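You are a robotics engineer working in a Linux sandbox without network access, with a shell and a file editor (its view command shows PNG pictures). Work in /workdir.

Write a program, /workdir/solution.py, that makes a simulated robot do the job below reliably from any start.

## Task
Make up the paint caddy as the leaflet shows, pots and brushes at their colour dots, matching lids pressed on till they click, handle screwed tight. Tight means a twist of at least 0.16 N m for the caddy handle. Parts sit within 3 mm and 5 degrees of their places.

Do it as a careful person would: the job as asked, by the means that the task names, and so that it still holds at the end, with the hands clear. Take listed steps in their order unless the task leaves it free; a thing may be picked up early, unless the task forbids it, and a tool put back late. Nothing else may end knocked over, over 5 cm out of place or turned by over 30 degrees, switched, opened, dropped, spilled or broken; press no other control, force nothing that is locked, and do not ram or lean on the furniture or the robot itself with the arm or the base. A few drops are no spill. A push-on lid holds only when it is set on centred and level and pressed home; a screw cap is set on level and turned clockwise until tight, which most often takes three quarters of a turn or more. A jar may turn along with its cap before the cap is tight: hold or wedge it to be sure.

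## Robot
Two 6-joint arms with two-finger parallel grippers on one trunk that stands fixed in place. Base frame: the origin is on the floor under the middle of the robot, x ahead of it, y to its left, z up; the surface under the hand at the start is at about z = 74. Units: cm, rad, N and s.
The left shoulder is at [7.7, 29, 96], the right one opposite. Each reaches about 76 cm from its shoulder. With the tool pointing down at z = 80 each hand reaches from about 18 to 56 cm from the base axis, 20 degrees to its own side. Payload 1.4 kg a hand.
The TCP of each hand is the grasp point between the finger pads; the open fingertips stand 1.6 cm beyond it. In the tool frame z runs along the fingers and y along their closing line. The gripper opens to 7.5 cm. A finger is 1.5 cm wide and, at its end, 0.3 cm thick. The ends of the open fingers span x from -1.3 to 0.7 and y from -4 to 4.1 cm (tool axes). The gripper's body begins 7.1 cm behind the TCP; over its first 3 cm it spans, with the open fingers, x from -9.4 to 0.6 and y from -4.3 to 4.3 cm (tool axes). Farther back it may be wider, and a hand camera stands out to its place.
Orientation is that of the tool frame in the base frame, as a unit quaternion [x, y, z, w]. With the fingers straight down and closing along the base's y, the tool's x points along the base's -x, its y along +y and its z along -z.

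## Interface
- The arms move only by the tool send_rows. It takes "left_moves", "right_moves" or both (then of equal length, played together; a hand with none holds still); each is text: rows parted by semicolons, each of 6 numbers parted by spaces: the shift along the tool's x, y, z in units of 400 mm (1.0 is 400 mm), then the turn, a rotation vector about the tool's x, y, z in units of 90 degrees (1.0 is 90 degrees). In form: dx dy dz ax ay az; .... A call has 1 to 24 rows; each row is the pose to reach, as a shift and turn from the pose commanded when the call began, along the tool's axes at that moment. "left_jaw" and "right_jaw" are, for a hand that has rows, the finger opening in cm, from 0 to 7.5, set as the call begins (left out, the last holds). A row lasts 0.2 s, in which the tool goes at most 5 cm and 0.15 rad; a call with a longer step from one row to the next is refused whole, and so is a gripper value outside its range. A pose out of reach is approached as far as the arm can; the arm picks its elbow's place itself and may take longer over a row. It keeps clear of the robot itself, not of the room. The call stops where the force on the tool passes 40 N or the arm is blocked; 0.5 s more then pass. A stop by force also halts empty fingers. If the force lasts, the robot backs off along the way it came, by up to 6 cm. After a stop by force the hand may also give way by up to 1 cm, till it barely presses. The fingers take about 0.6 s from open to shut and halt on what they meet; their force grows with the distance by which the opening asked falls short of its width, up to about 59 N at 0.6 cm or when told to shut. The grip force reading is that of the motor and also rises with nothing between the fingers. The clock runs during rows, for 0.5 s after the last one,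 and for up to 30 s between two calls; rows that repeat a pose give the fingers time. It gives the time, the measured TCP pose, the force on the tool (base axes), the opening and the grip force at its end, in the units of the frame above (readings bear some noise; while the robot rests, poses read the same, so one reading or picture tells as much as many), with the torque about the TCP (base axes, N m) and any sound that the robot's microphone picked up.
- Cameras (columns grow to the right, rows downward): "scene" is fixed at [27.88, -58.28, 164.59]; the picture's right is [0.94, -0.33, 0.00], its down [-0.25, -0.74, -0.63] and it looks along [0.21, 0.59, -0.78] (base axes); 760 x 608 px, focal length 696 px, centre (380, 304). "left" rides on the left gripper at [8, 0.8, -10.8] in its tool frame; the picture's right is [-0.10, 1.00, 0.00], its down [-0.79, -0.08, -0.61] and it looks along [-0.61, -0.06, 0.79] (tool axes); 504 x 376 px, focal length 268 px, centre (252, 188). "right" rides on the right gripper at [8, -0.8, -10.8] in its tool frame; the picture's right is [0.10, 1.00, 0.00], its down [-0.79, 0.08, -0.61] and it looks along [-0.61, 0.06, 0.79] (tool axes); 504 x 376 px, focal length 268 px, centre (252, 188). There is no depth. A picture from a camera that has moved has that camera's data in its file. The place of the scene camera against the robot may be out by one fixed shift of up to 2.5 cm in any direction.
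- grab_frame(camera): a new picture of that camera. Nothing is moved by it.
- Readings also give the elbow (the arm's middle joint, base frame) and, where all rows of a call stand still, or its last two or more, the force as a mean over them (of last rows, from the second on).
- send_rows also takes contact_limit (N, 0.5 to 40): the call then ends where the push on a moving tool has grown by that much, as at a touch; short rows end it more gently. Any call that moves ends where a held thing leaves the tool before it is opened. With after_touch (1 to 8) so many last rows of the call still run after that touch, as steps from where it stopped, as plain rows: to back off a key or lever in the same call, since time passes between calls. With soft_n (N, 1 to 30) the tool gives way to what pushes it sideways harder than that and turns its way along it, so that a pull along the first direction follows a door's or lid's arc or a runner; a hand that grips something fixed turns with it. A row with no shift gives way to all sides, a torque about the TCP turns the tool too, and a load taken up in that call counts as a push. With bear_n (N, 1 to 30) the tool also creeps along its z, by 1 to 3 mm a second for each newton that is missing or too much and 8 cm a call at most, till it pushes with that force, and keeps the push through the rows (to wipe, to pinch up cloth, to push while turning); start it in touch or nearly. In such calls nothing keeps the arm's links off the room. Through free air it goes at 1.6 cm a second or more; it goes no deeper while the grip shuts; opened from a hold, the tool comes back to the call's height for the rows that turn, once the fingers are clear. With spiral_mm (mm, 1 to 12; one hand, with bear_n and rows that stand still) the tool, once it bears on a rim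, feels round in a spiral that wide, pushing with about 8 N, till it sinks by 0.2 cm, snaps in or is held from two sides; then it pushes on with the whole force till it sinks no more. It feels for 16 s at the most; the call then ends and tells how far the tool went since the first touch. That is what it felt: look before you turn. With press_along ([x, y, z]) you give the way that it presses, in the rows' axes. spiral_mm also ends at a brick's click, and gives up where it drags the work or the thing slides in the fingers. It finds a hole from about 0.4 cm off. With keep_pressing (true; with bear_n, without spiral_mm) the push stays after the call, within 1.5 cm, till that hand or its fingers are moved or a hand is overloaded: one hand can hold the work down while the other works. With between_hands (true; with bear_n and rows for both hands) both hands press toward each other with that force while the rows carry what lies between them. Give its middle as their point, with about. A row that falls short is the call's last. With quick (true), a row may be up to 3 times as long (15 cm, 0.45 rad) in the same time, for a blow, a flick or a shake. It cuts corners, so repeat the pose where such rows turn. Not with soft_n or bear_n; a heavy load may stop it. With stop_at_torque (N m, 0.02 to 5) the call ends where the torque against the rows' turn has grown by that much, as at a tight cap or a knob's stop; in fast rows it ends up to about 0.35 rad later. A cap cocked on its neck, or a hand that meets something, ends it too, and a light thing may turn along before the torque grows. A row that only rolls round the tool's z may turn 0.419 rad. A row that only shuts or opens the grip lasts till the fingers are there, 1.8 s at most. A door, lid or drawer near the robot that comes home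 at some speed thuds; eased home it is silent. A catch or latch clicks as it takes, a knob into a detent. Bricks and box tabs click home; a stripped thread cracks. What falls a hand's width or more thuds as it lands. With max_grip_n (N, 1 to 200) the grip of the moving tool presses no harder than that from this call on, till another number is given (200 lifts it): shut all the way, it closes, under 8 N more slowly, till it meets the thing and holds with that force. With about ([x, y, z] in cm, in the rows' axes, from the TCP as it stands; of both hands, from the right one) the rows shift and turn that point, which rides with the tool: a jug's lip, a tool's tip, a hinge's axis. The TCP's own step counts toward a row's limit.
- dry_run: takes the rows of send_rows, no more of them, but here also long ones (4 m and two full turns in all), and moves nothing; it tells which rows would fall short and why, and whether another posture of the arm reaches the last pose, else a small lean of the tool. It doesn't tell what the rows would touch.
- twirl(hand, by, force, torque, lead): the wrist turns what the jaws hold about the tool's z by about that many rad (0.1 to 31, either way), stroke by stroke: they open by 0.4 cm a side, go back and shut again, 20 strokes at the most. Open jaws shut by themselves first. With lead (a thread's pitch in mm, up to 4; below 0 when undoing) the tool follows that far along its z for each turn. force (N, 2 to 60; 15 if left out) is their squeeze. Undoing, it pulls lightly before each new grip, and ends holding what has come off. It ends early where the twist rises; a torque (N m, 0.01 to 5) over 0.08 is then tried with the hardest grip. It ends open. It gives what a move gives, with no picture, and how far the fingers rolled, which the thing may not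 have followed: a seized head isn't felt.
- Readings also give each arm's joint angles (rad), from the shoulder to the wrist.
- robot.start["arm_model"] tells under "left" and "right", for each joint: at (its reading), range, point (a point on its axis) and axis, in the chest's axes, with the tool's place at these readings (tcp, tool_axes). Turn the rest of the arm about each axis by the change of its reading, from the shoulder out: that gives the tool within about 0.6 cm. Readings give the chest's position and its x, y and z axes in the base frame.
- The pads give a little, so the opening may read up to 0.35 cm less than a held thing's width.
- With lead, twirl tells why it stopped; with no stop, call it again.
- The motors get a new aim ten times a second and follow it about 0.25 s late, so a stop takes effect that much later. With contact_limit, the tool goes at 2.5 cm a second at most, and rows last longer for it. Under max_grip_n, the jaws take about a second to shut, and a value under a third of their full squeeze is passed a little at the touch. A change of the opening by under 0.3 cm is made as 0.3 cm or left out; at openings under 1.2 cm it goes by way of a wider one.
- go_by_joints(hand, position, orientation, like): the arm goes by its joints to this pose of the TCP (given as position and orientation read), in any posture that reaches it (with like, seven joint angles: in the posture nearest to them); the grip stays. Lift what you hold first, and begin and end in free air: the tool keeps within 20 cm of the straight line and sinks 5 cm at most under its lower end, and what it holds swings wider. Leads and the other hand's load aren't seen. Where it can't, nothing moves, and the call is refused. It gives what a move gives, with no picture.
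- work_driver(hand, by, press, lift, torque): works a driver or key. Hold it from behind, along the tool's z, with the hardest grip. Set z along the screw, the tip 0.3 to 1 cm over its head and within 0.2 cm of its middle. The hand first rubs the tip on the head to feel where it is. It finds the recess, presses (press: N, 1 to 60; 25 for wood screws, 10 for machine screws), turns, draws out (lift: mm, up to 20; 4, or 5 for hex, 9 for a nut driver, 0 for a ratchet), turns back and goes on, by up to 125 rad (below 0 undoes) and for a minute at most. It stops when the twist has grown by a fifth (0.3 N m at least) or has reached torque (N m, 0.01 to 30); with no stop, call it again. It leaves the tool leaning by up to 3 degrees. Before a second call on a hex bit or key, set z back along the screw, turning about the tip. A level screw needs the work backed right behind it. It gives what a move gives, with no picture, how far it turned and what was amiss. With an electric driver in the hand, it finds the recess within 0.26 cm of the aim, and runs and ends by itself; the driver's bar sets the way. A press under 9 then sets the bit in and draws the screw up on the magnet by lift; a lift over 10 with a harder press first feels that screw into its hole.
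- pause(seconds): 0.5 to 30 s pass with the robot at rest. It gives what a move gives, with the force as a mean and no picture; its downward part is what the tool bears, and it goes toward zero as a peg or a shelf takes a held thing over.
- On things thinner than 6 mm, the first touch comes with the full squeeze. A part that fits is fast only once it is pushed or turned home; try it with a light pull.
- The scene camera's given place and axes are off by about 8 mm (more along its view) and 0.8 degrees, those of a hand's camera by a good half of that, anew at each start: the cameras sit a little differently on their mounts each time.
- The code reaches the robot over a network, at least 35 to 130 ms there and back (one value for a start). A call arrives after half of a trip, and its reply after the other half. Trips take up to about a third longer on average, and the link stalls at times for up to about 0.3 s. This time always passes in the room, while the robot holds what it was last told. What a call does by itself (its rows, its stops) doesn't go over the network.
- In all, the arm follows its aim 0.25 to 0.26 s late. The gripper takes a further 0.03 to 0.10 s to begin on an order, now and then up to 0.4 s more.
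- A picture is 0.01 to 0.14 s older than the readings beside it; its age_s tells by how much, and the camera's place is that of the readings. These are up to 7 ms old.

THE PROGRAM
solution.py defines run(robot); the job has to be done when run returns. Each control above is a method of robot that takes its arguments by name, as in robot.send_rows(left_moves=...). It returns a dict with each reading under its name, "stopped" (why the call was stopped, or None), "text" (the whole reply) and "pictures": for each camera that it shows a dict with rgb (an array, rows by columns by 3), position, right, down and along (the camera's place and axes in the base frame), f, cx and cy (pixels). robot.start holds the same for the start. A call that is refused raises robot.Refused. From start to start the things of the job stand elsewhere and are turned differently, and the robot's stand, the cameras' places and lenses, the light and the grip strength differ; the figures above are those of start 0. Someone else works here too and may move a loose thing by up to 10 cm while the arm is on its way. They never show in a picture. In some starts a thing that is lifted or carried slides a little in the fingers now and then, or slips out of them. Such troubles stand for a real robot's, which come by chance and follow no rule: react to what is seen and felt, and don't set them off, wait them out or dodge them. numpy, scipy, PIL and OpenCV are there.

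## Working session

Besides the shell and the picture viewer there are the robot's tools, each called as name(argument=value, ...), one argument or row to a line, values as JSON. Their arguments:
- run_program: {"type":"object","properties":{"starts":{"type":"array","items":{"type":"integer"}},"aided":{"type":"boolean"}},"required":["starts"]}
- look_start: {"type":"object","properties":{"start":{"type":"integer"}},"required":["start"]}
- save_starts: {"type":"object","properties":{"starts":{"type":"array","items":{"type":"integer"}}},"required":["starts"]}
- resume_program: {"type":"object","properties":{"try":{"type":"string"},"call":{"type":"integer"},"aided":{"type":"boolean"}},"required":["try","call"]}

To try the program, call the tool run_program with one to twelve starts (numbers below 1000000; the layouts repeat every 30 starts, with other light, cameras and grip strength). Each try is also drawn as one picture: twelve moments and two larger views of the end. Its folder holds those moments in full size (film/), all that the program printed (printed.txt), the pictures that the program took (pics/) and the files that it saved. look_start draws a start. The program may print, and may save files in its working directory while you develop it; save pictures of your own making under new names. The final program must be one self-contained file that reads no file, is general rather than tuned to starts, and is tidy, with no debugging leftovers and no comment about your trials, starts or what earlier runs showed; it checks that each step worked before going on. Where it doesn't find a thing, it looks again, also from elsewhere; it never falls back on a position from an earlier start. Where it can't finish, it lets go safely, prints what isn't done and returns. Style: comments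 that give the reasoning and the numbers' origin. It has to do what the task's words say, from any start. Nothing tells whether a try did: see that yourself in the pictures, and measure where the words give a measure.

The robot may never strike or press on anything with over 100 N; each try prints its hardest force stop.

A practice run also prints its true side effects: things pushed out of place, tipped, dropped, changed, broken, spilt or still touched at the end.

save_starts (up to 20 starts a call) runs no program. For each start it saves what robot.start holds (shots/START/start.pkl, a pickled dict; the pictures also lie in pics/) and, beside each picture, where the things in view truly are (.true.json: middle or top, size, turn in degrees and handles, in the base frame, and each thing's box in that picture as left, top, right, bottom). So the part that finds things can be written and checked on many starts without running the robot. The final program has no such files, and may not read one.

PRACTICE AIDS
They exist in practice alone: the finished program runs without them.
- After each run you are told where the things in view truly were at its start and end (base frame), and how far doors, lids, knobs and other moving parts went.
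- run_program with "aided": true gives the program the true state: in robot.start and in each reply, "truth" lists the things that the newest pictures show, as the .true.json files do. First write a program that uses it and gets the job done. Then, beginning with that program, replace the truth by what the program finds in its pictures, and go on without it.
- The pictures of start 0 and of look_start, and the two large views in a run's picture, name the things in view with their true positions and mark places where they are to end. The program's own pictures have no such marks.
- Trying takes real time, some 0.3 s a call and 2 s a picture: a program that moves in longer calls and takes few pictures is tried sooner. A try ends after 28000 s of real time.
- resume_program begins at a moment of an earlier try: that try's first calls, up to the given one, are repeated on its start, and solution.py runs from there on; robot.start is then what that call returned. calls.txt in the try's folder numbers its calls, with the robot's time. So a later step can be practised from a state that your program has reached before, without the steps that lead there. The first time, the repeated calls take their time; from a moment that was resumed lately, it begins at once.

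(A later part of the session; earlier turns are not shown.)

run_program(
  starts=[100,101,102,103,104,105,106,107,108,109],
  aided=true,
)

```text
start 100: the program ran to its end; ended at 1004 s after 525 calls; force stops 0; side effects: none; picture: runs/017_start100/film.png
truly, at the start (base frame, cm): white paint pot middle [54.9, 38.6, 77.0], turned 95.0 degrees; yellow paint pot middle [39.0, 34.7, 75.8], turned 84.0 degrees; red paint pot middle [47.1, 49.1, 77.0], turned 1.0 degrees; blue paint pot middle [54.6, 31.1, 77.0], turned 93.0 degrees; green paint pot middle [32.0, 33.6, 76.1], turned -94.0 degrees; orange paintbrush middle [61.2, -11.0, 83.3], turned -90.0 degrees; purple paintbrush middle [61.2, -7.0, 83.3], turned -90.0 degrees; teal paintbrush middle [61.2, -15.0, 83.3], turned -90.0 degrees; rinse beaker middle [71.1, -10.1, 78.2], turned 73.0 degrees; white pot lid middle [38.5, -18.5, 74.5], turned 158.0 degrees; yellow pot lid middle [54.2, -7.0, 75.4], turned -90.0 degrees; red pot lid middle [50.2, -30.2, 75.4], turned 58.0 degrees; blue pot lid middle [54.2, -23.0, 75.4], turned -90.0 degrees; green pot lid middle [40.3, -11.8, 74.5], turned 3.0 degrees; black pot lid middle [55.0, -16.8, 75.4], turned -128.0 degrees; caddy handle middle [61.1, 43.3, 76.2], turned -60.0 degrees
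truly, at the end (base frame, cm): white paint pot middle [54.9, 38.6, 77.0], turned 95.0 degrees; yellow paint pot middle [39.0, 34.7, 75.8], turned 84.0 degrees; red paint pot middle [47.1, 49.1, 77.0], turned 1.0 degrees; blue paint pot middle [54.6, 31.1, 77.0], turned 93.0 degrees; green paint pot middle [32.0, 33.6, 76.1], turned -94.0 degrees; black paint pot middle [51.6, 57.3, 77.0], turned 69.0 degrees; orange paintbrush middle [61.2, -11.0, 83.3], turned -90.0 degrees; purple paintbrush middle [61.2, -7.0, 83.3], turned -90.0 degrees; teal paintbrush middle [61.2, -15.0, 83.3], turned -90.0 degrees; rinse beaker middle [71.1, -10.1, 78.2], turned 73.0 degrees; white pot lid middle [38.5, -18.5, 74.5], turned 158.0 degrees; yellow pot lid middle [54.2, -7.0, 75.4], turned -90.0 degrees; red pot lid middle [50.2, -30.5, 75.3], turned 59.0 degrees; blue pot lid middle [54.2, -23.0, 75.4], turned -90.0 degrees; green pot lid middle [40.3, -11.8, 74.5], turned 3.0 degrees; black pot lid middle [55.0, -16.8, 75.4], turned -128.0 degrees

start 101: the program ran to its end; ended at 1026 s after 343 calls; force stops 0; side effects: none; picture: runs/017_start101/film.png
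truly, at the start (base frame, cm): white paint pot middle [54.7, 28.0, 77.0], turned -90.0 degrees; yellow paint pot middle [48.2, 21.7, 77.0], turned -127.0 degrees; red paint pot middle [46.0, 41.7, 77.0], turned -13.0 degrees; blue paint pot middle [54.7, 20.0, 77.0], turned -90.0 degrees; green paint pot middle [31.7, 34.9, 76.1], turned 165.0 degrees; black paint pot middle [52.6, 38.5, 77.0], turned 70.0 degrees; orange paintbrush middle [61.2, -26.0, 83.3], turned -90.0 degrees; purple paintbrush middle [61.2, -22.0, 83.3], turned -90.0 degrees; teal paintbrush middle [61.2, -30.0, 83.3], turned -90.0 degrees; rinse beaker middle [67.1, -30.3, 78.2], turned 64.0 degrees; white pot lid middle [46.7, -30.0, 75.4], turned -90.0 degrees; yellow pot lid middle [54.2, -22.0, 75.4], turned -90.0 degrees; red pot lid middle [35.6, -31.9, 74.5], turned 43.0 degrees; blue pot lid middle [54.6, -40.5, 75.4], turned -30.0 degrees; green pot lid middle [37.6, -2.9, 74.5], turned -36.0 degrees; black pot lid middle [54.3, -29.2, 75.4], turned -149.0 degrees
truly, at the end (base frame, cm): white paint pot middle [50.1, 31.8, 77.0], turned -85.0 degrees; yellow paint pot middle [48.2, 21.7, 77.0], turned -127.0 degrees; red paint pot middle [46.0, 41.7, 77.0], turned -13.0 degrees; blue paint pot middle [54.7, 20.0, 77.0], turned -90.0 degrees; green paint pot middle [31.7, 34.9, 76.1], turned 165.0 degrees; black paint pot middle [52.6, 38.5, 77.0], turned 70.0 degrees; orange paintbrush middle [61.2, -26.0, 83.3], turned -90.0 degrees; purple paintbrush middle [61.2, -22.0, 83.3], turned -90.0 degrees; teal paintbrush middle [61.2, -30.0, 83.3], turned -90.0 degrees; rinse beaker middle [67.1, -30.3, 78.2], turned 64.0 degrees; white pot lid middle [46.7, -30.0, 75.4], turned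 -90.0 degrees; yellow pot lid middle [54.2, -22.0, 75.4], turned -90.0 degrees; red pot lid middle [35.6, -31.9, 74.5], turned 43.0 degrees; blue pot lid middle [54.6, -40.5, 75.4], turned -30.0 degrees; green pot lid middle [37.6, -2.9, 74.5], turned -36.0 degrees; black pot lid middle [54.3, -29.2, 75.4], turned -149.0 degrees

start 102: the program did not end by itself; ended at 117 s after 75 calls; force stops 0; side effects: none; picture: runs/017_start102/film.png
truly, at the start (base frame, cm): white paint pot middle [50.7, 40.5, 77.0], turned 176.0 degrees; yellow paint pot middle [40.9, 28.7, 76.1], turned 11.0 degrees; red paint pot middle [30.0, 47.2, 76.1], turned -122.0 degrees; blue paint pot middle [54.9, 32.7, 77.0], turned -163.0 degrees; green paint pot middle [32.6, 37.5, 76.1], turned -162.0 degrees; black paint pot middle [54.7, 51.0, 77.0], turned -90.0 degrees; orange paintbrush middle [61.2, -11.0, 83.3], turned -90.0 degrees; purple paintbrush middle [61.2, -7.0, 83.3], turned -90.0 degrees; teal paintbrush middle [61.2, -15.0, 83.3], turned -90.0 degrees; rinse beaker middle [70.5, -14.3, 78.2], turned 167.0 degrees; white pot lid middle [45.0, -11.8, 75.4], turned -173.0 degrees; yellow pot lid middle [51.8, -9.0, 75.4], turned 28.0 degrees; red pot lid middle [47.1, -26.5, 75.4], turned 50.0 degrees; blue pot lid middle [54.2, -23.0, 75.4], turned -90.0 degrees; green pot lid middle [30.8, 2.7, 74.5], turned 171.0 degrees; black pot lid middle [54.6, -17.0, 75.4], turned -130.0 degrees
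truly, at the end (base frame, cm): white paint pot middle [50.7, 40.5, 77.0], turned 176.0 degrees; yellow paint pot middle [40.9, 28.7, 76.1], turned 11.0 degrees; red paint pot middle [30.0, 47.2, 76.1], turned -122.0 degrees; blue paint pot middle [54.9, 32.7, 77.0], turned -163.0 degrees; green paint pot middle [32.6, 37.5, 76.1], turned -162.0 degrees; black paint pot middle [54.7, 51.0, 77.0], turned -90.0 degrees; orange paintbrush middle [61.2, -11.0, 83.3], turned -90.0 degrees; purple paintbrush middle [61.2, -7.0, 83.3], turned -90.0 degrees; teal paintbrush middle [61.2, -15.0, 83.3], turned -90.0 degrees; rinse beaker middle [70.5, -14.3, 78.2], turned 167.0 degrees; red pot lid middle [47.1, -26.5, 75.4], turned 50.0 degrees; blue pot lid middle [54.2, -23.0, 75.4], turned -90.0 degrees; green pot lid middle [30.8, 2.7, 74.5], turned 171.0 degrees; caddy handle middle [63.7, 42.1, 76.2], turned 108.0 degrees; paint caddy block middle [54.2, 14.0, 77.3], turned -90.0 degrees; paint caddy work board middle [59.7, 14.0, 75.9], turned -90.0 degrees

start 103: the program did not end by itself; ended at 115 s after 75 calls; force stops 0; side effects: none; picture: runs/017_start103/film.png
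truly, at the start (base frame, cm): white paint pot middle [55.1, 36.2, 77.0], turned -177.0 degrees; yellow paint pot middle [46.7, 30.0, 77.0], turned -90.0 degrees; red paint pot middle [34.6, 34.0, 76.1], turned 62.0 degrees; blue paint pot middle [54.7, 30.0, 77.0], turned -90.0 degrees; green paint pot middle [49.3, 35.4, 77.0], turned -109.0 degrees; black paint pot middle [56.0, 49.5, 77.0], turned -84.0 degrees; orange paintbrush middle [61.2, -16.0, 83.3], turned -90.0 degrees; purple paintbrush middle [61.2, -12.0, 83.3], turned -90.0 degrees; teal paintbrush middle [61.2, -20.0, 83.3], turned -90.0 degrees; rinse beaker middle [67.0, -14.3, 78.2], turned -115.0 degrees; white pot lid middle [35.0, -9.1, 74.5], turned 113.0 degrees; yellow pot lid middle [54.2, -12.0, 75.4], turned -90.0 degrees; red pot lid middle [36.6, -21.9, 74.5], turned -146.0 degrees; blue pot lid middle [49.8, -35.3, 75.4], turned -12.0 degrees; green pot lid middle [45.3, -10.8, 75.4], turned 108.0 degrees; black pot lid middle [53.1, -21.0, 75.4], turned 57.0 degrees
truly, at the end (base frame, cm): white paint pot middle [55.1, 36.2, 77.0], turned -177.0 degrees; yellow paint pot middle [46.7, 30.0, 77.0], turned -90.0 degrees; red paint pot middle [34.6, 34.0, 76.1], turned 62.0 degrees; blue paint pot middle [54.7, 30.0, 77.0], turned -90.0 degrees; green paint pot middle [49.3, 35.4, 77.0], turned -109.0 degrees; black paint pot middle [56.0, 49.5, 77.0], turned -84.0 degrees; orange paintbrush middle [61.2, -16.0, 83.3], turned -90.0 degrees; purple paintbrush middle [61.2, -12.0, 83.3], turned -90.0 degrees; teal paintbrush middle [61.2, -20.0, 83.3], turned -90.0 degrees; rinse beaker middle [67.0, -14.3, 78.2], turned -115.0 degrees; white pot lid middle [35.0, -9.1, 74.5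], turned 113.0 degrees; yellow pot lid middle [54.2, -12.0, 75.4], turned -90.0 degrees; red pot lid middle [36.6, -21.9, 74.5], turned -146.0 degrees; blue pot lid middle [49.8, -35.3, 75.4], turned -12.0 degrees; green pot lid middle [45.3, -10.8, 75.4], turned 108.0 degrees; black pot lid middle [53.1, -21.0, 75.4], turned 57.0 degrees

start 104: the program did not end by itself; ended at 117 s after 75 calls; force stops 0; side effects: none; picture: runs/017_start104/film.png
truly, at the start (base frame, cm): white paint pot middle [54.7, 38.0, 77.0], turned -90.0 degrees; yellow paint pot middle [38.7, 28.5, 75.8], turned 90.0 degrees; red paint pot middle [36.4, 47.3, 76.1], turned -149.0 degrees; blue paint pot middle [54.7, 30.0, 77.0], turned -90.0 degrees; green paint pot middle [25.0, 25.4, 76.1], turned -8.0 degrees; black paint pot middle [50.9, 45.1, 77.0], turned 115.0 degrees; orange paintbrush middle [61.2, -16.0, 83.3], turned -90.0 degrees; purple paintbrush middle [61.2, -12.0, 83.3], turned -90.0 degrees; teal paintbrush middle [61.2, -20.0, 83.3], turned -90.0 degrees; rinse beaker middle [67.5, -26.3, 78.2], turned -54.0 degrees; white pot lid middle [34.4, -12.9, 74.5], turned -11.0 degrees; yellow pot lid middle [54.2, -12.0, 75.4], turned -90.0 degrees; red pot lid middle [37.3, -27.5, 74.5], turned -116.0 degrees; blue pot lid middle [54.2, -28.0, 75.4], turned -90.0 degrees; green pot lid middle [46.7, -12.0, 75.4], turned -90.0 degrees; black pot lid middle [52.9, -19.3, 75.4], turned -28.0 degrees
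truly, at the end (base frame, cm): white paint pot middle [54.7, 38.0, 77.0], turned -90.0 degrees; yellow paint pot middle [38.7, 28.5, 75.8], turned 90.0 degrees; red paint pot middle [36.4, 47.3, 76.1], turned -149.0 degrees; blue paint pot middle [54.7, 30.0, 77.0], turned -90.0 degrees; green paint pot middle [25.0, 25.4, 76.1], turned -8.0 degrees; black paint pot middle [50.9, 45.1, 77.0], turned 115.0 degrees; orange paintbrush middle [61.2, -16.0, 83.3], turned -90.0 degrees; purple paintbrush middle [61.2, -12.0, 83.3], turned -90.0 degrees; rinse beaker middle [67.5, -26.3, 78.2], turned -54.0 degrees; white pot lid middle [34.4, -12.9, 74.5], turned -11.0 degrees; red pot lid middle [37.3, -27.5, 74.5], turned -116.0 degrees; blue pot lid middle [54.2, -28.0, 75.4], turned -90.0 degrees; green pot lid middle [46.7, -12.0, 75.4], turned -90.0 degrees; black pot lid middle [52.9, -19.3, 75.4], turned -28.0 degrees; caddy handle middle [63.7, 38.7, 76.2], turned -7.0 degrees; paint caddy block middle [54.2, 9.0, 77.3], turned -90.0 degrees

start 105: the program ran to its end; ended at 181 s after 107 calls; force stops 0; side effects: none; picture: runs/017_start105/film.png
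truly, at the start (base frame, cm): white paint pot middle [52.4, 29.2, 77.0], turned -54.0 degrees; yellow paint pot middle [49.2, 19.1, 77.0], turned -120.0 degrees; red paint pot middle [29.8, 35.6, 76.1], turned 33.0 degrees; blue paint pot middle [54.7, 20.0, 77.0], turned -90.0 degrees; green paint pot middle [46.7, 28.0, 77.0], turned -90.0 degrees; black paint pot middle [52.2, 37.6, 77.0], turned -120.0 degrees; orange paintbrush middle [61.2, -26.0, 83.3], turned -90.0 degrees; purple paintbrush middle [61.2, -22.0, 83.3], turned -90.0 degrees; teal paintbrush middle [61.2, -30.0, 83.3], turned -90.0 degrees; rinse beaker middle [70.1, -35.2, 78.2], turned -10.0 degrees; white pot lid middle [46.7, -30.0, 75.4], turned -90.0 degrees; yellow pot lid middle [54.7, -19.4, 75.4], turned -49.0 degrees; red pot lid middle [35.4, -43.4, 74.5], turned -6.0 degrees; blue pot lid middle [55.6, -40.1, 75.4], turned -92.0 degrees; green pot lid middle [31.7, -23.6, 74.5], turned 43.0 degrees; black pot lid middle [54.2, -30.0, 75.4], turned -90.0 degrees
truly, at the end (base frame, cm): white paint pot middle [52.4, 29.2, 77.0], turned -54.0 degrees; yellow paint pot middle [49.2, 19.1, 77.0], turned -121.0 degrees; red paint pot middle [29.8, 35.6, 76.1], turned 33.0 degrees; blue paint pot middle [54.7, 20.0, 77.0], turned -90.0 degrees; green paint pot middle [46.7, 28.0, 77.0], turned -90.0 degrees; black paint pot middle [52.2, 37.6, 77.0], turned -120.0 degrees; orange paintbrush middle [61.2, -26.0, 83.3], turned -90.0 degrees; purple paintbrush middle [61.2, -22.0, 83.3], turned -90.0 degrees; teal paintbrush middle [61.2, -30.0, 83.3], turned -90.0 degrees; rinse beaker middle [51.1, -10.7, 79.6], turned -11.0 degrees; white pot lid middle [46.7, -30.0, 75.4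], turned -90.0 degrees; yellow pot lid middle [54.7, -19.4, 75.4], turned -49.0 degrees; red pot lid middle [35.4, -43.4, 74.5], turned -6.0 degrees; blue pot lid middle [55.6, -40.1, 75.4], turned -92.0 degrees; green pot lid middle [31.7, -23.6, 74.5], turned 43.0 degrees; black pot lid middle [54.2, -30.0, 75.4], turned -90.0 degrees

start 106: the program ran to its end; ended at 205 s after 110 calls; force stops 0; side effects: none; picture: runs/017_start106/film.png
truly, at the start (base frame, cm): white paint pot middle [54.7, 28.0, 77.0], turned -90.0 degrees; yellow paint pot middle [40.1, 21.3, 76.1], turned 135.0 degrees; red paint pot middle [30.3, 41.1, 76.1], turned -46.0 degrees; blue paint pot middle [53.8, 22.4, 77.0], turned -6.0 degrees; green paint pot middle [39.2, 33.5, 76.1], turned 47.0 degrees; black paint pot middle [48.7, 37.4, 77.0], turned -176.0 degrees; orange paintbrush middle [61.2, -26.0, 83.3], turned -90.0 degrees; purple paintbrush middle [61.2, -22.0, 83.3], turned -90.0 degrees; teal paintbrush middle [61.2, -30.0, 83.3], turned -90.0 degrees; rinse beaker middle [66.8, -38.3, 78.2], turned -55.0 degrees; white pot lid middle [45.3, -31.6, 75.4], turned -53.0 degrees; yellow pot lid middle [50.7, -23.2, 75.4], turned -119.0 degrees; red pot lid middle [25.8, -33.1, 74.5], turned -53.0 degrees; blue pot lid middle [55.9, -36.6, 75.4], turned -49.0 degrees; green pot lid middle [43.4, -23.5, 75.4], turned 153.0 degrees; black pot lid middle [54.2, -30.0, 75.4], turned -90.0 degrees
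truly, at the end (base frame, cm): white paint pot middle [54.7, 28.0, 77.0], turned -90.0 degrees; yellow paint pot middle [40.1, 21.3, 76.1], turned 135.0 degrees; red paint pot middle [30.3, 41.1, 76.1], turned -46.0 degrees; blue paint pot middle [53.8, 22.4, 77.0], turned -6.0 degrees; green paint pot middle [39.2, 33.5, 76.1], turned 47.0 degrees; black paint pot middle [48.7, 37.4, 77.0], turned -176.0 degrees; orange paintbrush middle [61.2, -26.0, 83.3], turned -90.0 degrees; purple paintbrush middle [61.2, -22.0, 83.3], turned -90.0 degrees; teal paintbrush middle [61.2, -30.0, 83.3], turned -90.0 degrees; rinse beaker middle [51.1, -10.7, 79.6], turned -32.0 degrees; white pot lid middle [45.3, -31.6, 75.4], turned -53.0 degrees; yellow pot lid middle [50.7, -23.2, 75.4], turned -119.0 degrees; red pot lid middle [25.8, -33.1, 74.5], turned -53.0 degrees; blue pot lid middle [55.9, -36.6, 75.4], turned -49.0 degrees; green pot lid middle [43.4, -23.5, 75.4], turned 153.0 degrees; black pot lid middle [54.2, -30.0, 75.4], turned -90.0 degrees

start 107: the program ran to its end; ended at 174 s after 102 calls; force stops 0; side effects: none; picture: runs/017_start107/film.png
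truly, at the start (base frame, cm): white paint pot middle [52.9, 33.1, 77.0], turned -21.0 degrees; yellow paint pot middle [45.0, 28.8, 77.0], turned 53.0 degrees; red paint pot middle [29.7, 46.0, 76.1], turned -47.0 degrees; blue paint pot middle [53.4, 26.9, 77.0], turned -30.0 degrees; green paint pot middle [37.5, 26.8, 76.1], turned -94.0 degrees; black paint pot middle [49.3, 46.0, 77.0], turned 55.0 degrees; orange paintbrush middle [61.2, -16.0, 83.3], turned -90.0 degrees; purple paintbrush middle [61.2, -12.0, 83.3], turned -90.0 degrees; teal paintbrush middle [61.2, -20.0, 83.3], turned -90.0 degrees; rinse beaker middle [68.9, -23.4, 78.2], turned 130.0 degrees; white pot lid middle [44.1, -18.1, 75.4], turned 147.0 degrees; yellow pot lid middle [54.9, -10.6, 75.4], turned -19.0 degrees; red pot lid middle [46.4, -31.8, 75.4], turned 38.0 degrees; blue pot lid middle [54.2, -28.0, 75.4], turned -90.0 degrees; green pot lid middle [44.7, -9.3, 75.4], turned -141.0 degrees; black pot lid middle [54.2, -20.0, 75.4], turned -90.0 degrees
truly, at the end (base frame, cm): white paint pot middle [52.9, 33.1, 77.0], turned -21.0 degrees; yellow paint pot middle [45.0, 28.8, 77.0], turned 53.0 degrees; red paint pot middle [29.7, 46.0, 76.1], turned -47.0 degrees; blue paint pot middle [53.4, 26.9, 77.0], turned -30.0 degrees; green paint pot middle [37.5, 26.8, 76.1], turned -94.0 degrees; black paint pot middle [49.3, 46.0, 77.0], turned 55.0 degrees; orange paintbrush middle [61.2, -16.0, 83.3], turned -90.0 degrees; purple paintbrush middle [61.2, -12.0, 83.3], turned -90.0 degrees; teal paintbrush middle [61.2, -20.0, 83.3], turned -90.0 degrees; rinse beaker middle [51.1, -0.7, 79.6], turned 122.0 degrees; white pot lid middle [44.1, -18.1, 75.4], turned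 147.0 degrees; yellow pot lid middle [54.9, -10.6, 75.4], turned -19.0 degrees; red pot lid middle [46.4, -31.8, 75.4], turned 38.0 degrees; blue pot lid middle [54.2, -28.0, 75.4], turned -90.0 degrees; green pot lid middle [44.7, -9.3, 75.4], turned -141.0 degrees; black pot lid middle [54.2, -20.0, 75.4], turned -90.0 degrees

start 108: the program ran to its end; ended at 172 s after 104 calls; force stops 0; side effects: none; picture: runs/017_start108/film.png
truly, at the start (base frame, cm): white paint pot middle [55.5, 39.7, 77.0], turned -50.0 degrees; yellow paint pot middle [36.7, 20.1, 76.1], turned 81.0 degrees; red paint pot middle [32.9, 42.2, 76.1], turned -130.0 degrees; blue paint pot middle [52.4, 32.1, 77.0], turned -126.0 degrees; green paint pot middle [45.5, 37.1, 77.0], turned -17.0 degrees; black paint pot middle [53.2, 46.3, 77.0], turned -32.0 degrees; orange paintbrush middle [61.2, -16.0, 83.3], turned -90.0 degrees; purple paintbrush middle [61.2, -12.0, 83.3], turned -90.0 degrees; teal paintbrush middle [61.2, -20.0, 83.3], turned -90.0 degrees; rinse beaker middle [66.3, -26.9, 78.2], turned 177.0 degrees; white pot lid middle [47.5, -18.0, 75.4], turned -11.0 degrees; yellow pot lid middle [54.9, -9.2, 75.4], turned -71.0 degrees; red pot lid middle [32.9, -28.7, 74.5], turned -92.0 degrees; blue pot lid middle [54.5, -30.9, 75.4], turned -58.0 degrees; green pot lid middle [32.3, -14.4, 74.5], turned 22.0 degrees; black pot lid middle [54.2, -20.0, 75.4], turned -90.0 degrees
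truly, at the end (base frame, cm): white paint pot middle [55.5, 39.7, 77.0], turned -50.0 degrees; yellow paint pot middle [36.7, 20.1, 76.1], turned 81.0 degrees; red paint pot middle [58.8, 7.1, 78.4], turned 146.0 degrees; blue paint pot middle [52.4, 32.1, 77.0], turned -126.0 degrees; green paint pot middle [45.5, 37.1, 77.0], turned -17.0 degrees; black paint pot middle [53.2, 46.3, 77.0], turned -32.0 degrees; orange paintbrush middle [61.2, -16.0, 83.3], turned -90.0 degrees; purple paintbrush middle [61.2, -12.0, 83.3], turned -90.0 degrees; teal paintbrush middle [61.2, -20.0, 83.3], turned -90.0 degrees; rinse beaker middle [66.3, -26.9, 78.2], turned 177.0 degrees; white pot lid middle [47.5, -18.0, 75.4], turned -11.0 degrees; yellow pot lid middle [54.9, -9.2, 75.4], turned -71.0 degrees; blue pot lid middle [54.5, -30.9, 75.4], turned -58.0 degrees; black pot lid middle [54.2, -20.0, 75.4], turned -90.0 degrees; paint caddy block middle [54.2, 9.0, 77.3], turned -90.0 degrees; paint caddy work board middle [59.7, 9.0, 75.9], turned -90.0 degrees

start 109: the program ran to its end; ended at 162 s after 98 calls; force stops 0; side effects: none; picture: runs/017_start109/film.png
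truly, at the start (base frame, cm): white paint pot middle [54.7, 38.0, 77.0], turned -90.0 degrees; yellow paint pot middle [46.7, 30.0, 77.0], turned -90.0 degrees; red paint pot middle [50.5, 52.2, 77.0], turned -95.0 degrees; blue paint pot middle [54.1, 29.0, 77.0], turned 69.0 degrees; green paint pot middle [46.8, 40.3, 77.0], turned 129.0 degrees; black paint pot middle [54.7, 46.0, 77.0], turned -90.0 degrees; orange paintbrush middle [61.2, -16.0, 83.3], turned -90.0 degrees; purple paintbrush middle [61.2, -12.0, 83.3], turned -90.0 degrees; teal paintbrush middle [61.2, -20.0, 83.3], turned -90.0 degrees; rinse beaker middle [64.2, -25.9, 78.2], turned -25.0 degrees; white pot lid middle [30.4, -12.8, 74.5], turned -49.0 degrees; yellow pot lid middle [55.8, -12.6, 75.4], turned -92.0 degrees; red pot lid middle [38.8, -23.0, 74.5], turned -174.0 degrees; blue pot lid middle [54.7, -30.4, 75.4], turned 55.0 degrees; green pot lid middle [28.4, -2.0, 74.5], turned -60.0 degrees; black pot lid middle [54.4, -21.4, 75.4], turned -40.0 degrees
truly, at the end (base frame, cm): white paint pot middle [54.7, 38.0, 77.0], turned -90.0 degrees; yellow paint pot middle [46.7, 30.0, 77.0], turned -90.0 degrees; red paint pot middle [59.0, 7.1, 78.4], turned -146.0 degrees; blue paint pot middle [54.1, 29.0, 77.0], turned 69.0 degrees; green paint pot middle [46.8, 40.3, 77.0], turned 128.0 degrees; orange paintbrush middle [61.2, -16.0, 83.3], turned -90.0 degrees; purple paintbrush middle [61.2, -12.0, 83.3], turned -90.0 degrees; teal paintbrush middle [61.2, -20.0, 83.3], turned -90.0 degrees; rinse beaker middle [64.2, -25.9, 78.2], turned -25.0 degrees; white pot lid middle [30.4, -12.8, 74.5], turned -49.0 degrees; yellow pot lid middle [55.8, -12.6, 75.4], turned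 -92.0 degrees; red pot lid middle [38.8, -23.0, 74.5], turned -174.0 degrees; blue pot lid middle [54.7, -30.4, 75.4], turned 55.0 degrees; green pot lid middle [28.4, -2.0, 74.5], turned -60.0 degrees; black pot lid middle [54.4, -21.4, 75.4], turned -40.0 degrees; caddy handle middle [72.3, 33.4, 76.2], turned 64.0 degrees
```

```bash
cd /workdir/runs; cat /tmp/t32.txt | grep start; tail -3 017_start102/out.txt; cat 017_start102/printed.txt | tail -5; ls 017_start102; tail -22 017_start105/out.txt | cut -c1-200; free -m; ps aux --sort=-%cpu | head -4 | cut -c1-150
```

```text
start30 41s
start32 40s | (brown handle [11. 20. -2.] 86 r0.64)
start33 37s | (brown handle [14. 25. -2.] 86 r0.55)
start34 42s
start35 38s | (brown handle [15. 23. -2.] 86 r0.45)
start38 39s
start39 37s | (brown handle [11. 25. -2.] 86 r0.75)
start40 39s | (brown handle [ 6. 25. -2.] 87 r0.74)
start41 37s
start42 36s | (brown handle [ 9. 24. -2.] 86 r0.73)
start44 48s
start50 55s
  found white pot 0.71 [-3.97 22.12 -1.39] [0.01 0.   1.  ]
  found white lid 1.01 [ -9.7  -30.21  -2.91] [0. 0. 1.]
  found grey beaker 0.82 [ 16.07 -32.67  -0.23] [-0.  0.  1.]
calls.txt
film
film.png
out.txt
pics
printed.txt
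solution.py
  found grey beaker 0.85 [ 15.49 -38.62  -0.12] [-0. -0.  1.]
  found brown handle 0.76 [ 5.28 24.22 -2.07] [ 0.77 -0.63  0.07]
grey beaker plan 4.1 right 50 30 True
  [v24 c83]  confirm 0.87 [ 0.03  0.19 -0.31] [-0.08  0.35 -2.16]
  at [ 0.04 -0.07  0.3 ] gap 4.9 22.5
  [v25 c92]  held 74 77 [-0.18  0.02  0.01] [0.7 0.7 0.8]
  [v26 c96]  held 69 78 [ 0.01 -0.   -0.01] [ 0.3 -0.1  0.3]
  over [ 0.37 -0.02  0.45] [ 0.1 -9.8 -0.1]
  in [-0.01 -0.15 -1.51] [-0.2 -0.8  0. ]
  [v27 c107]  in place? grey beaker 93 115 0.69 [-0.33 -0.12  0.13] [ 0.01 -0.    1.  ]
    TRUE [-0.1 -0.1  1.2] tilt 0 yaw -11.0 [76.3, 82.9]
Traceback (most recent call last):
  File "solution.py", line 1926, in run
    try: main(b)
         ~~~~^^^
  File "solution.py", line 1936, in main
    elif k<8: b.work(('beaker','brush'))
              ~~~~~~^^^^^^^^^^^^^^^^^^^^
  File "solution.py", line 1887, in work
    if DEBUG: print('==', thing.name, thing.placed, 'clock %.0f' % self.arms['left'].robot.log[-1]['r']['clock'])
                                                                   ~~~~~~~~~~~~~~~~~~~~~~~~~~~~~~~~~~~~^^^^^^^^^
KeyError: 'clock'
               total        used        free      shared  buff/cache   available
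Mem:            3984         351        3460          13         395        3633
Swap:              0           0           0
USER       PID %CPU %MEM    VSZ   RSS TTY      STAT START   TIME COMMAND
root         1  0.4  0.3  65752 13616 ?        S<Ll 15:47   1:06 /process_api --firecracker-init --addr 0.0.0.0:2024 --max-ws-buffer-size 32768 --bloc
root     17789  0.3  0.0      0     0 ?        I    19:21   0:03 [kdamond.0]
```

```bash
cd /workdir/runs; dmesg 2>/dev/null | grep -i -E 'kill|oom' | tail -4 | cut -c1-200; grep -v -E 'found|turn ' 017_start100/out.txt | cut -c1-220 | head -50; grep 'turn ' 017_start100/out.txt | awk 'NR%5==0' | cut -c1-120
```

```text
dots [0 1 2 3 4 5] [15.63 17.69 17.   12.7  10.75 14.15]
dots [0 1 2] [13.95  3.05  2.47]
brown handle plan 5.7 left 70 110 True
  [v24 c83]  confirm 0.69 [-0.05  0.1  -0.15] [-1.12  0.33  0.22]
  at [ 0.01 -0.02  0.2 ] gap 3.06 43.1
  [v25 c93]  held 117 119 [ 0.09 -0.05 -0.15] [ 0.3 -0.8 -0.6]
  [v26 c97]  held 112 116 [ 0.08 -0.   -0.14] [-0.   2.1  0.3]
  [v27 c101]  [v28 c104]  watched 2 128 133 [-0.49 -0.02 -0.55] [-0.84 -1.36  0.57] [array([ 11.,  25., -12.]), array([  4.,  27., -12.])] mid [-0.64  0.06  7.45]
  over [-0.08 -0.04  0.37] [ 0.09 -0.32  0.29]
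  in [-0.22 -0.06 -0.49] [-0. -1.  3.]
  in [-0.21 -0.13 -0.87] [ 1. -1.  4.]
  range [ 37.5 -75. ]
  [v53 c525]  in place? brown handle 82 85 0.33 [ 0.02  0.09 -0.04] [0. 0. 1.]
Traceback (most recent call last):
  File "solution.py", line 1926, in run
    try: main(b)
         ~~~~^^^
  File "solution.py", line 1935, in main
    SQUEEZE=(12,20,30,55)[k]; b.work(('handle',))
                              ~~~~~~^^^^^^^^^^^^^
  File "solution.py", line 1887, in work
    if DEBUG: print('==', thing.name, thing.placed, 'clock %.0f' % self.arms['left'].robot.log[-1]['r']['clock'])
                                                                   ~~~~~~~~~~~~~~~~~~~~~~~~~~~~~~~~~~~~^^^^^^^^^
KeyError: 'clock'
  [v29 c118]  turn 75.0 22.5 [ 0.25 -0.39 -0.94] [ 4. -3. -0.] [-0.11, 0.02, 0.17] lag 0.3 3.04 
  turn 150.0 -52.5 [-0.27  0.14 -1.3 ] [-6. -3.  3.] [-0.02, 0.11, 0.11] lag 1.1 3.04 
  turn 217.5 -22.5 [-0.05  0.02 -1.08] [-7. -1.  4.] [-0.01, 0.01, 0.14] lag 0.4 3.06 
  turn 285.0 7.5 [ 0.23 -0.21 -0.9 ] [ 3. -3.  2.] [-0.04, 0.14, 0.1] lag 0.2 3.08 
  turn 352.5 -60.0 [-0.44  0.15 -1.46] [-8. -3.  2.] [0.01, -0.02, 0.1] lag 1.0 3.06 
  turn 427.5 -37.5 [-0.13  0.06 -1.09] [-7. -0.  2.] [-0.02, 0.02, 0.11] lag 0.9 3.08 
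  turn 495.0 -7.5 [ 0.2  -0.07 -0.81] [-7.  1.  2.] [-0.07, -0.05, 0.14] lag 0.6 3.1 
  [v34 c203]  turn 562.5 22.5 [ 0.3  -0.2  -0.87] [ 5. -2. -1.] [-0.05, 0.13, 0.14] lag 0.4 3.08 
  turn 637.5 -52.5 [-0.25  0.09 -1.29] [-7. -1.  1.] [-0.02, 0.03, 0.1] lag 1.0 3.06 
  turn 705.0 -22.5 [ 0.08 -0.   -0.86] [-8.  0.  3.] [-0.07, -0.06, 0.17] lag 0.7 3.08 
  turn 772.5 7.5 [ 0.17 -0.17 -0.89] [ 3. -4. -0.] [-0.02, 0.16, 0.17] lag 0.4 3.08 
  turn 840.0 -60.0 [-0.38  0.22 -1.44] [-9. -2.  0.] [0.07, -0.03, 0.11] lag 0.8 3.06 
  turn 915.0 -37.5 [-0.04  0.1  -1.13] [-6. -0.  2.] [-0.01, -0.04, 0.14] lag 0.7 3.08 
  turn 982.5 -7.5 [ 0.16 -0.06 -0.84] [-5.  0.  3.] [-0.1, -0.03, 0.12] lag 0.3 3.1 
  [v39 c288]  turn 1050.0 22.5 [ 0.29 -0.16 -0.84] [ 5. -4. -0.] [-0.01, 0.11, 0.12] lag 0.4 3.12 
  turn 1125.0 -52.5 [-0.25 -0.06 -1.27] [-8. -2.  1.] [-0.01, 0.01, 0.12] lag 0.6 3.06 
  turn 1192.5 -22.5 [ 0.1   0.02 -0.93] [-8. -0.  4.] [-0.02, -0.09, 0.14] lag 0.7 3.08 
  turn 1260.0 7.5 [ 0.21 -0.05 -0.89] [ 4. -2.  0.] [0.05, 0.11, 0.13] lag 0.5 3.1 
  turn 1327.5 -60.0 [-0.45  0.14 -1.44] [-8. -4.  0.] [0.06, 0.08, 0.12] lag 1.0 3.08 
  turn 1402.5 -37.5 [-0.02  0.13 -1.09] [-8.  0.  3.] [0.02, -0.01, 0.09] lag 0.7 3.04 
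  turn 1470.0 -7.5 [ 0.12 -0.01 -0.9 ] [-8.  1.  2.] [-0.05, -0.06, 0.1] lag 0.7 3.08 
  [v44 c373]  turn 1537.5 22.5 [ 0.22 -0.2  -0.92] [ 5. -4. -1.] [0.01, 0.08, 0.3] lag 0.6 3.06 
  turn 1612.5 -52.5 [ 0.16 -0.25 -1.34] [-6. -4.  1.] [-0.01, 0.01, 0.24] lag 0.6 3.0 
  turn 1680.0 -22.5 [ 0.2  -0.01 -0.98] [-5. -1.  3.] [-0.03, -0.06, 0.28] lag 1.1 3.06 
  turn 1747.5 7.5 [ 0.22 -0.06 -0.97] [ 5. -4. -1.] [-0.03, 0.12, 0.26] lag 1.0 3.06 
  turn 1815.0 -60.0 [-0.03 -0.28 -1.53] [-6. -5.  0.] [0.05, 0.05, 0.19] lag 0.2 3.0 
  turn 1890.0 -37.5 [ 0.19 -0.08 -1.14] [-5. -2.  1.] [-0.01, -0.06, 0.21] lag 0.9 3.08 
  turn 1957.5 -7.5 [ 0.31 -0.06 -0.94] [-5. -0.  2.] [-0.13, -0.03, 0.34] lag 1.6 3.12 
  [v49 c458]  turn 2025.0 22.5 [ 0.5  -0.1  -0.86] [ 7. -4. -2.] [-0.07, 0.05, 0.32] lag 1.3 3.12 
  turn 2100.0 -52.5 [ 0.02 -0.15 -1.36] [-5. -4.  0.] [0.01, 0.07, 0.15] lag 0.4 2.98 
  turn 2167.5 -22.5 [ 0.14  0.05 -1.03] [-5. -1.  2.] [0.0, -0.07, 0.23] lag 0.9 3.08 
  turn 2235.0 7.5 [ 0.31 -0.02 -0.98] [ 5. -3. -1.] [0.01, 0.08, 0.28] lag 1.3 3.06 
  turn 2302.5 -60.0 [-0.1  -0.39 -1.5 ] [-7. -5. -1.] [0.05, 0.09, 0.2] lag 0.6 3.0 
```

```bash
cd /workdir/runs; grep -v -E 'turn ' 017_start101/out.txt | cut -c1-220 | sed -n '18,70p'; grep 'turn ' 017_start101/out.txt | tail -32 | cut -c1-120
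```

```text
  found grey beaker 0.70 [ 12.59 -33.71  -0.24] [ 0.01 -0.01  1.  ]
  found brown handle 0.62 [ 6.4  29.19 -2.17] [0.69 0.72 0.08]
brown handle plan 8.2 left 115 40 (array([30., 18., 75.]), array([ 0.5 , -0.86,  0.06]))
  [v24 c82]  confirm 0.35 [-0.22 -0.18  0.07] [0.94 0.95 0.47]
search brown handle
  [v25 c85]  [v26 c88]  found brown handle 0.64 [ 6.38 29.18 -2.19] [0.69 0.72 0.07]
brown handle plan 8.2 left 115 40 (array([30., 18., 75.]), array([ 0.5 , -0.86,  0.06]))
  [v27 c91]  confirm 0.37 [-0.19 -0.19  0.06] [ 0.79 -0.08  0.26]
search brown handle
  [v28 c94]  [v29 c97]  found brown handle 0.64 [ 6.4  29.18 -2.25] [0.69 0.72 0.07]
brown handle plan 8.2 left 115 40 (array([30., 18., 75.]), array([ 0.5 , -0.86,  0.06]))
  [v30 c100]  confirm 0.35 [-0.22 -0.23  0.14] [-1.37 -2.11 -0.11]
search brown handle
  [v31 c103]  [v32 c106]  found brown handle 0.64 [ 6.37 29.19 -2.13] [0.7  0.72 0.06]
brown handle plan 8.3 left 115 40 (array([30., 18., 75.]), array([ 0.5 , -0.86,  0.06]))
  [v33 c109]  confirm 0.36 [-0.12 -0.18  0.01] [-0.33 -1.58  0.54]
search brown handle
  [v34 c112]  [v35 c115]  found brown handle 0.63 [ 6.44 29.16 -2.18] [0.69 0.72 0.07]
brown handle plan 8.2 left 115 40 (array([30., 18., 75.]), array([ 0.5 , -0.86,  0.06]))
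  [v36 c118]  confirm 0.36 [-0.19 -0.17  0.06] [-1.45 -2.33 -0.12]
search brown handle
  [v37 c121]  [v38 c124]  found brown handle 0.62 [ 6.4  29.17 -2.19] [0.69 0.72 0.07]
brown handle plan 8.2 left 115 40 (array([30., 18., 75.]), array([ 0.5 , -0.86,  0.06]))
  [v39 c127]  confirm 0.33 [-0.16 -0.2   0.11] [-0.09 -0.54  0.18]
search brown handle
  [v40 c130]  [v41 c133]  found brown handle 0.64 [ 6.46 29.16 -2.29] [0.68 0.73 0.09]
brown handle plan 8.3 left 115 40 (array([30., 18., 75.]), array([ 0.5 , -0.86,  0.06]))
  [v42 c136]  confirm 0.30 [-0.26 -0.21  0.16] [ 0.29  1.02 -0.67]
search brown handle
  [v43 c139]  [v44 c142]  found brown handle 0.65 [ 6.36 29.2  -2.11] [0.69 0.72 0.06]
brown handle plan 8.2 left 115 40 (array([30., 18., 75.]), array([ 0.5 , -0.86,  0.06]))
  [v45 c145]  confirm 0.36 [-0.13 -0.23  0.02] [ 0.49 -0.53  0.42]
search brown handle
  [v46 c148]  [v47 c151]  found brown handle 0.66 [ 6.45 29.13 -2.24] [0.69 0.72 0.07]
brown handle plan 8.2 left 115 40 (array([30., 18., 75.]), array([ 0.5 , -0.86,  0.06]))
  [v48 c154]  confirm 0.33 [-0.22 -0.16  0.15] [1.06 0.84 0.02]
search brown handle
  [v49 c157]  [v50 c160]  found brown handle 0.66 [ 6.44 29.18 -2.22] [0.69 0.72 0.08]
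brown handle plan 8.2 left 115 40 (array([30., 18., 75.]), array([ 0.5 , -0.86,  0.06]))
  [v51 c163]  confirm 0.32 [-0.19 -0.19  0.13] [-0.3  -0.01  0.02]
search brown handle
  [v52 c166]  [v53 c169]  found brown handle 0.64 [ 6.43 29.16 -2.16] [0.69 0.72 0.08]
brown handle plan 8.2 left 115 40 (array([30., 18., 75.]), array([ 0.5 , -0.86,  0.06]))
  [v54 c172]  confirm 0.30 [-0.19 -0.2   0.09] [ 0.51  0.89 -0.02]
search brown handle
  [v55 c175]  [v56 c178]  found brown handle 0.63 [ 6.41 29.18 -2.11] [0.7  0.71 0.06]
brown handle plan 8.2 left 115 40 (array([30., 18., 75.]), array([ 0.5 , -0.86,  0.06]))
  [v57 c181]  confirm 0.39 [-0.16 -0.19  0.03] [ 1.16 -0.29  0.86]
search brown handle
  [v58 c184]  [v59 c187]  found brown handle 0.63 [ 6.45 29.17 -2.17] [0.69 0.72 0.08]
brown handle plan 8.2 left 115 40 (array([30., 18., 75.]), array([ 0.5 , -0.86,  0.06]))
  [v60 c190]  confirm 0.31 [-0.21 -0.21  0.07] [0.98 0.12 0.09]
search brown handle
```

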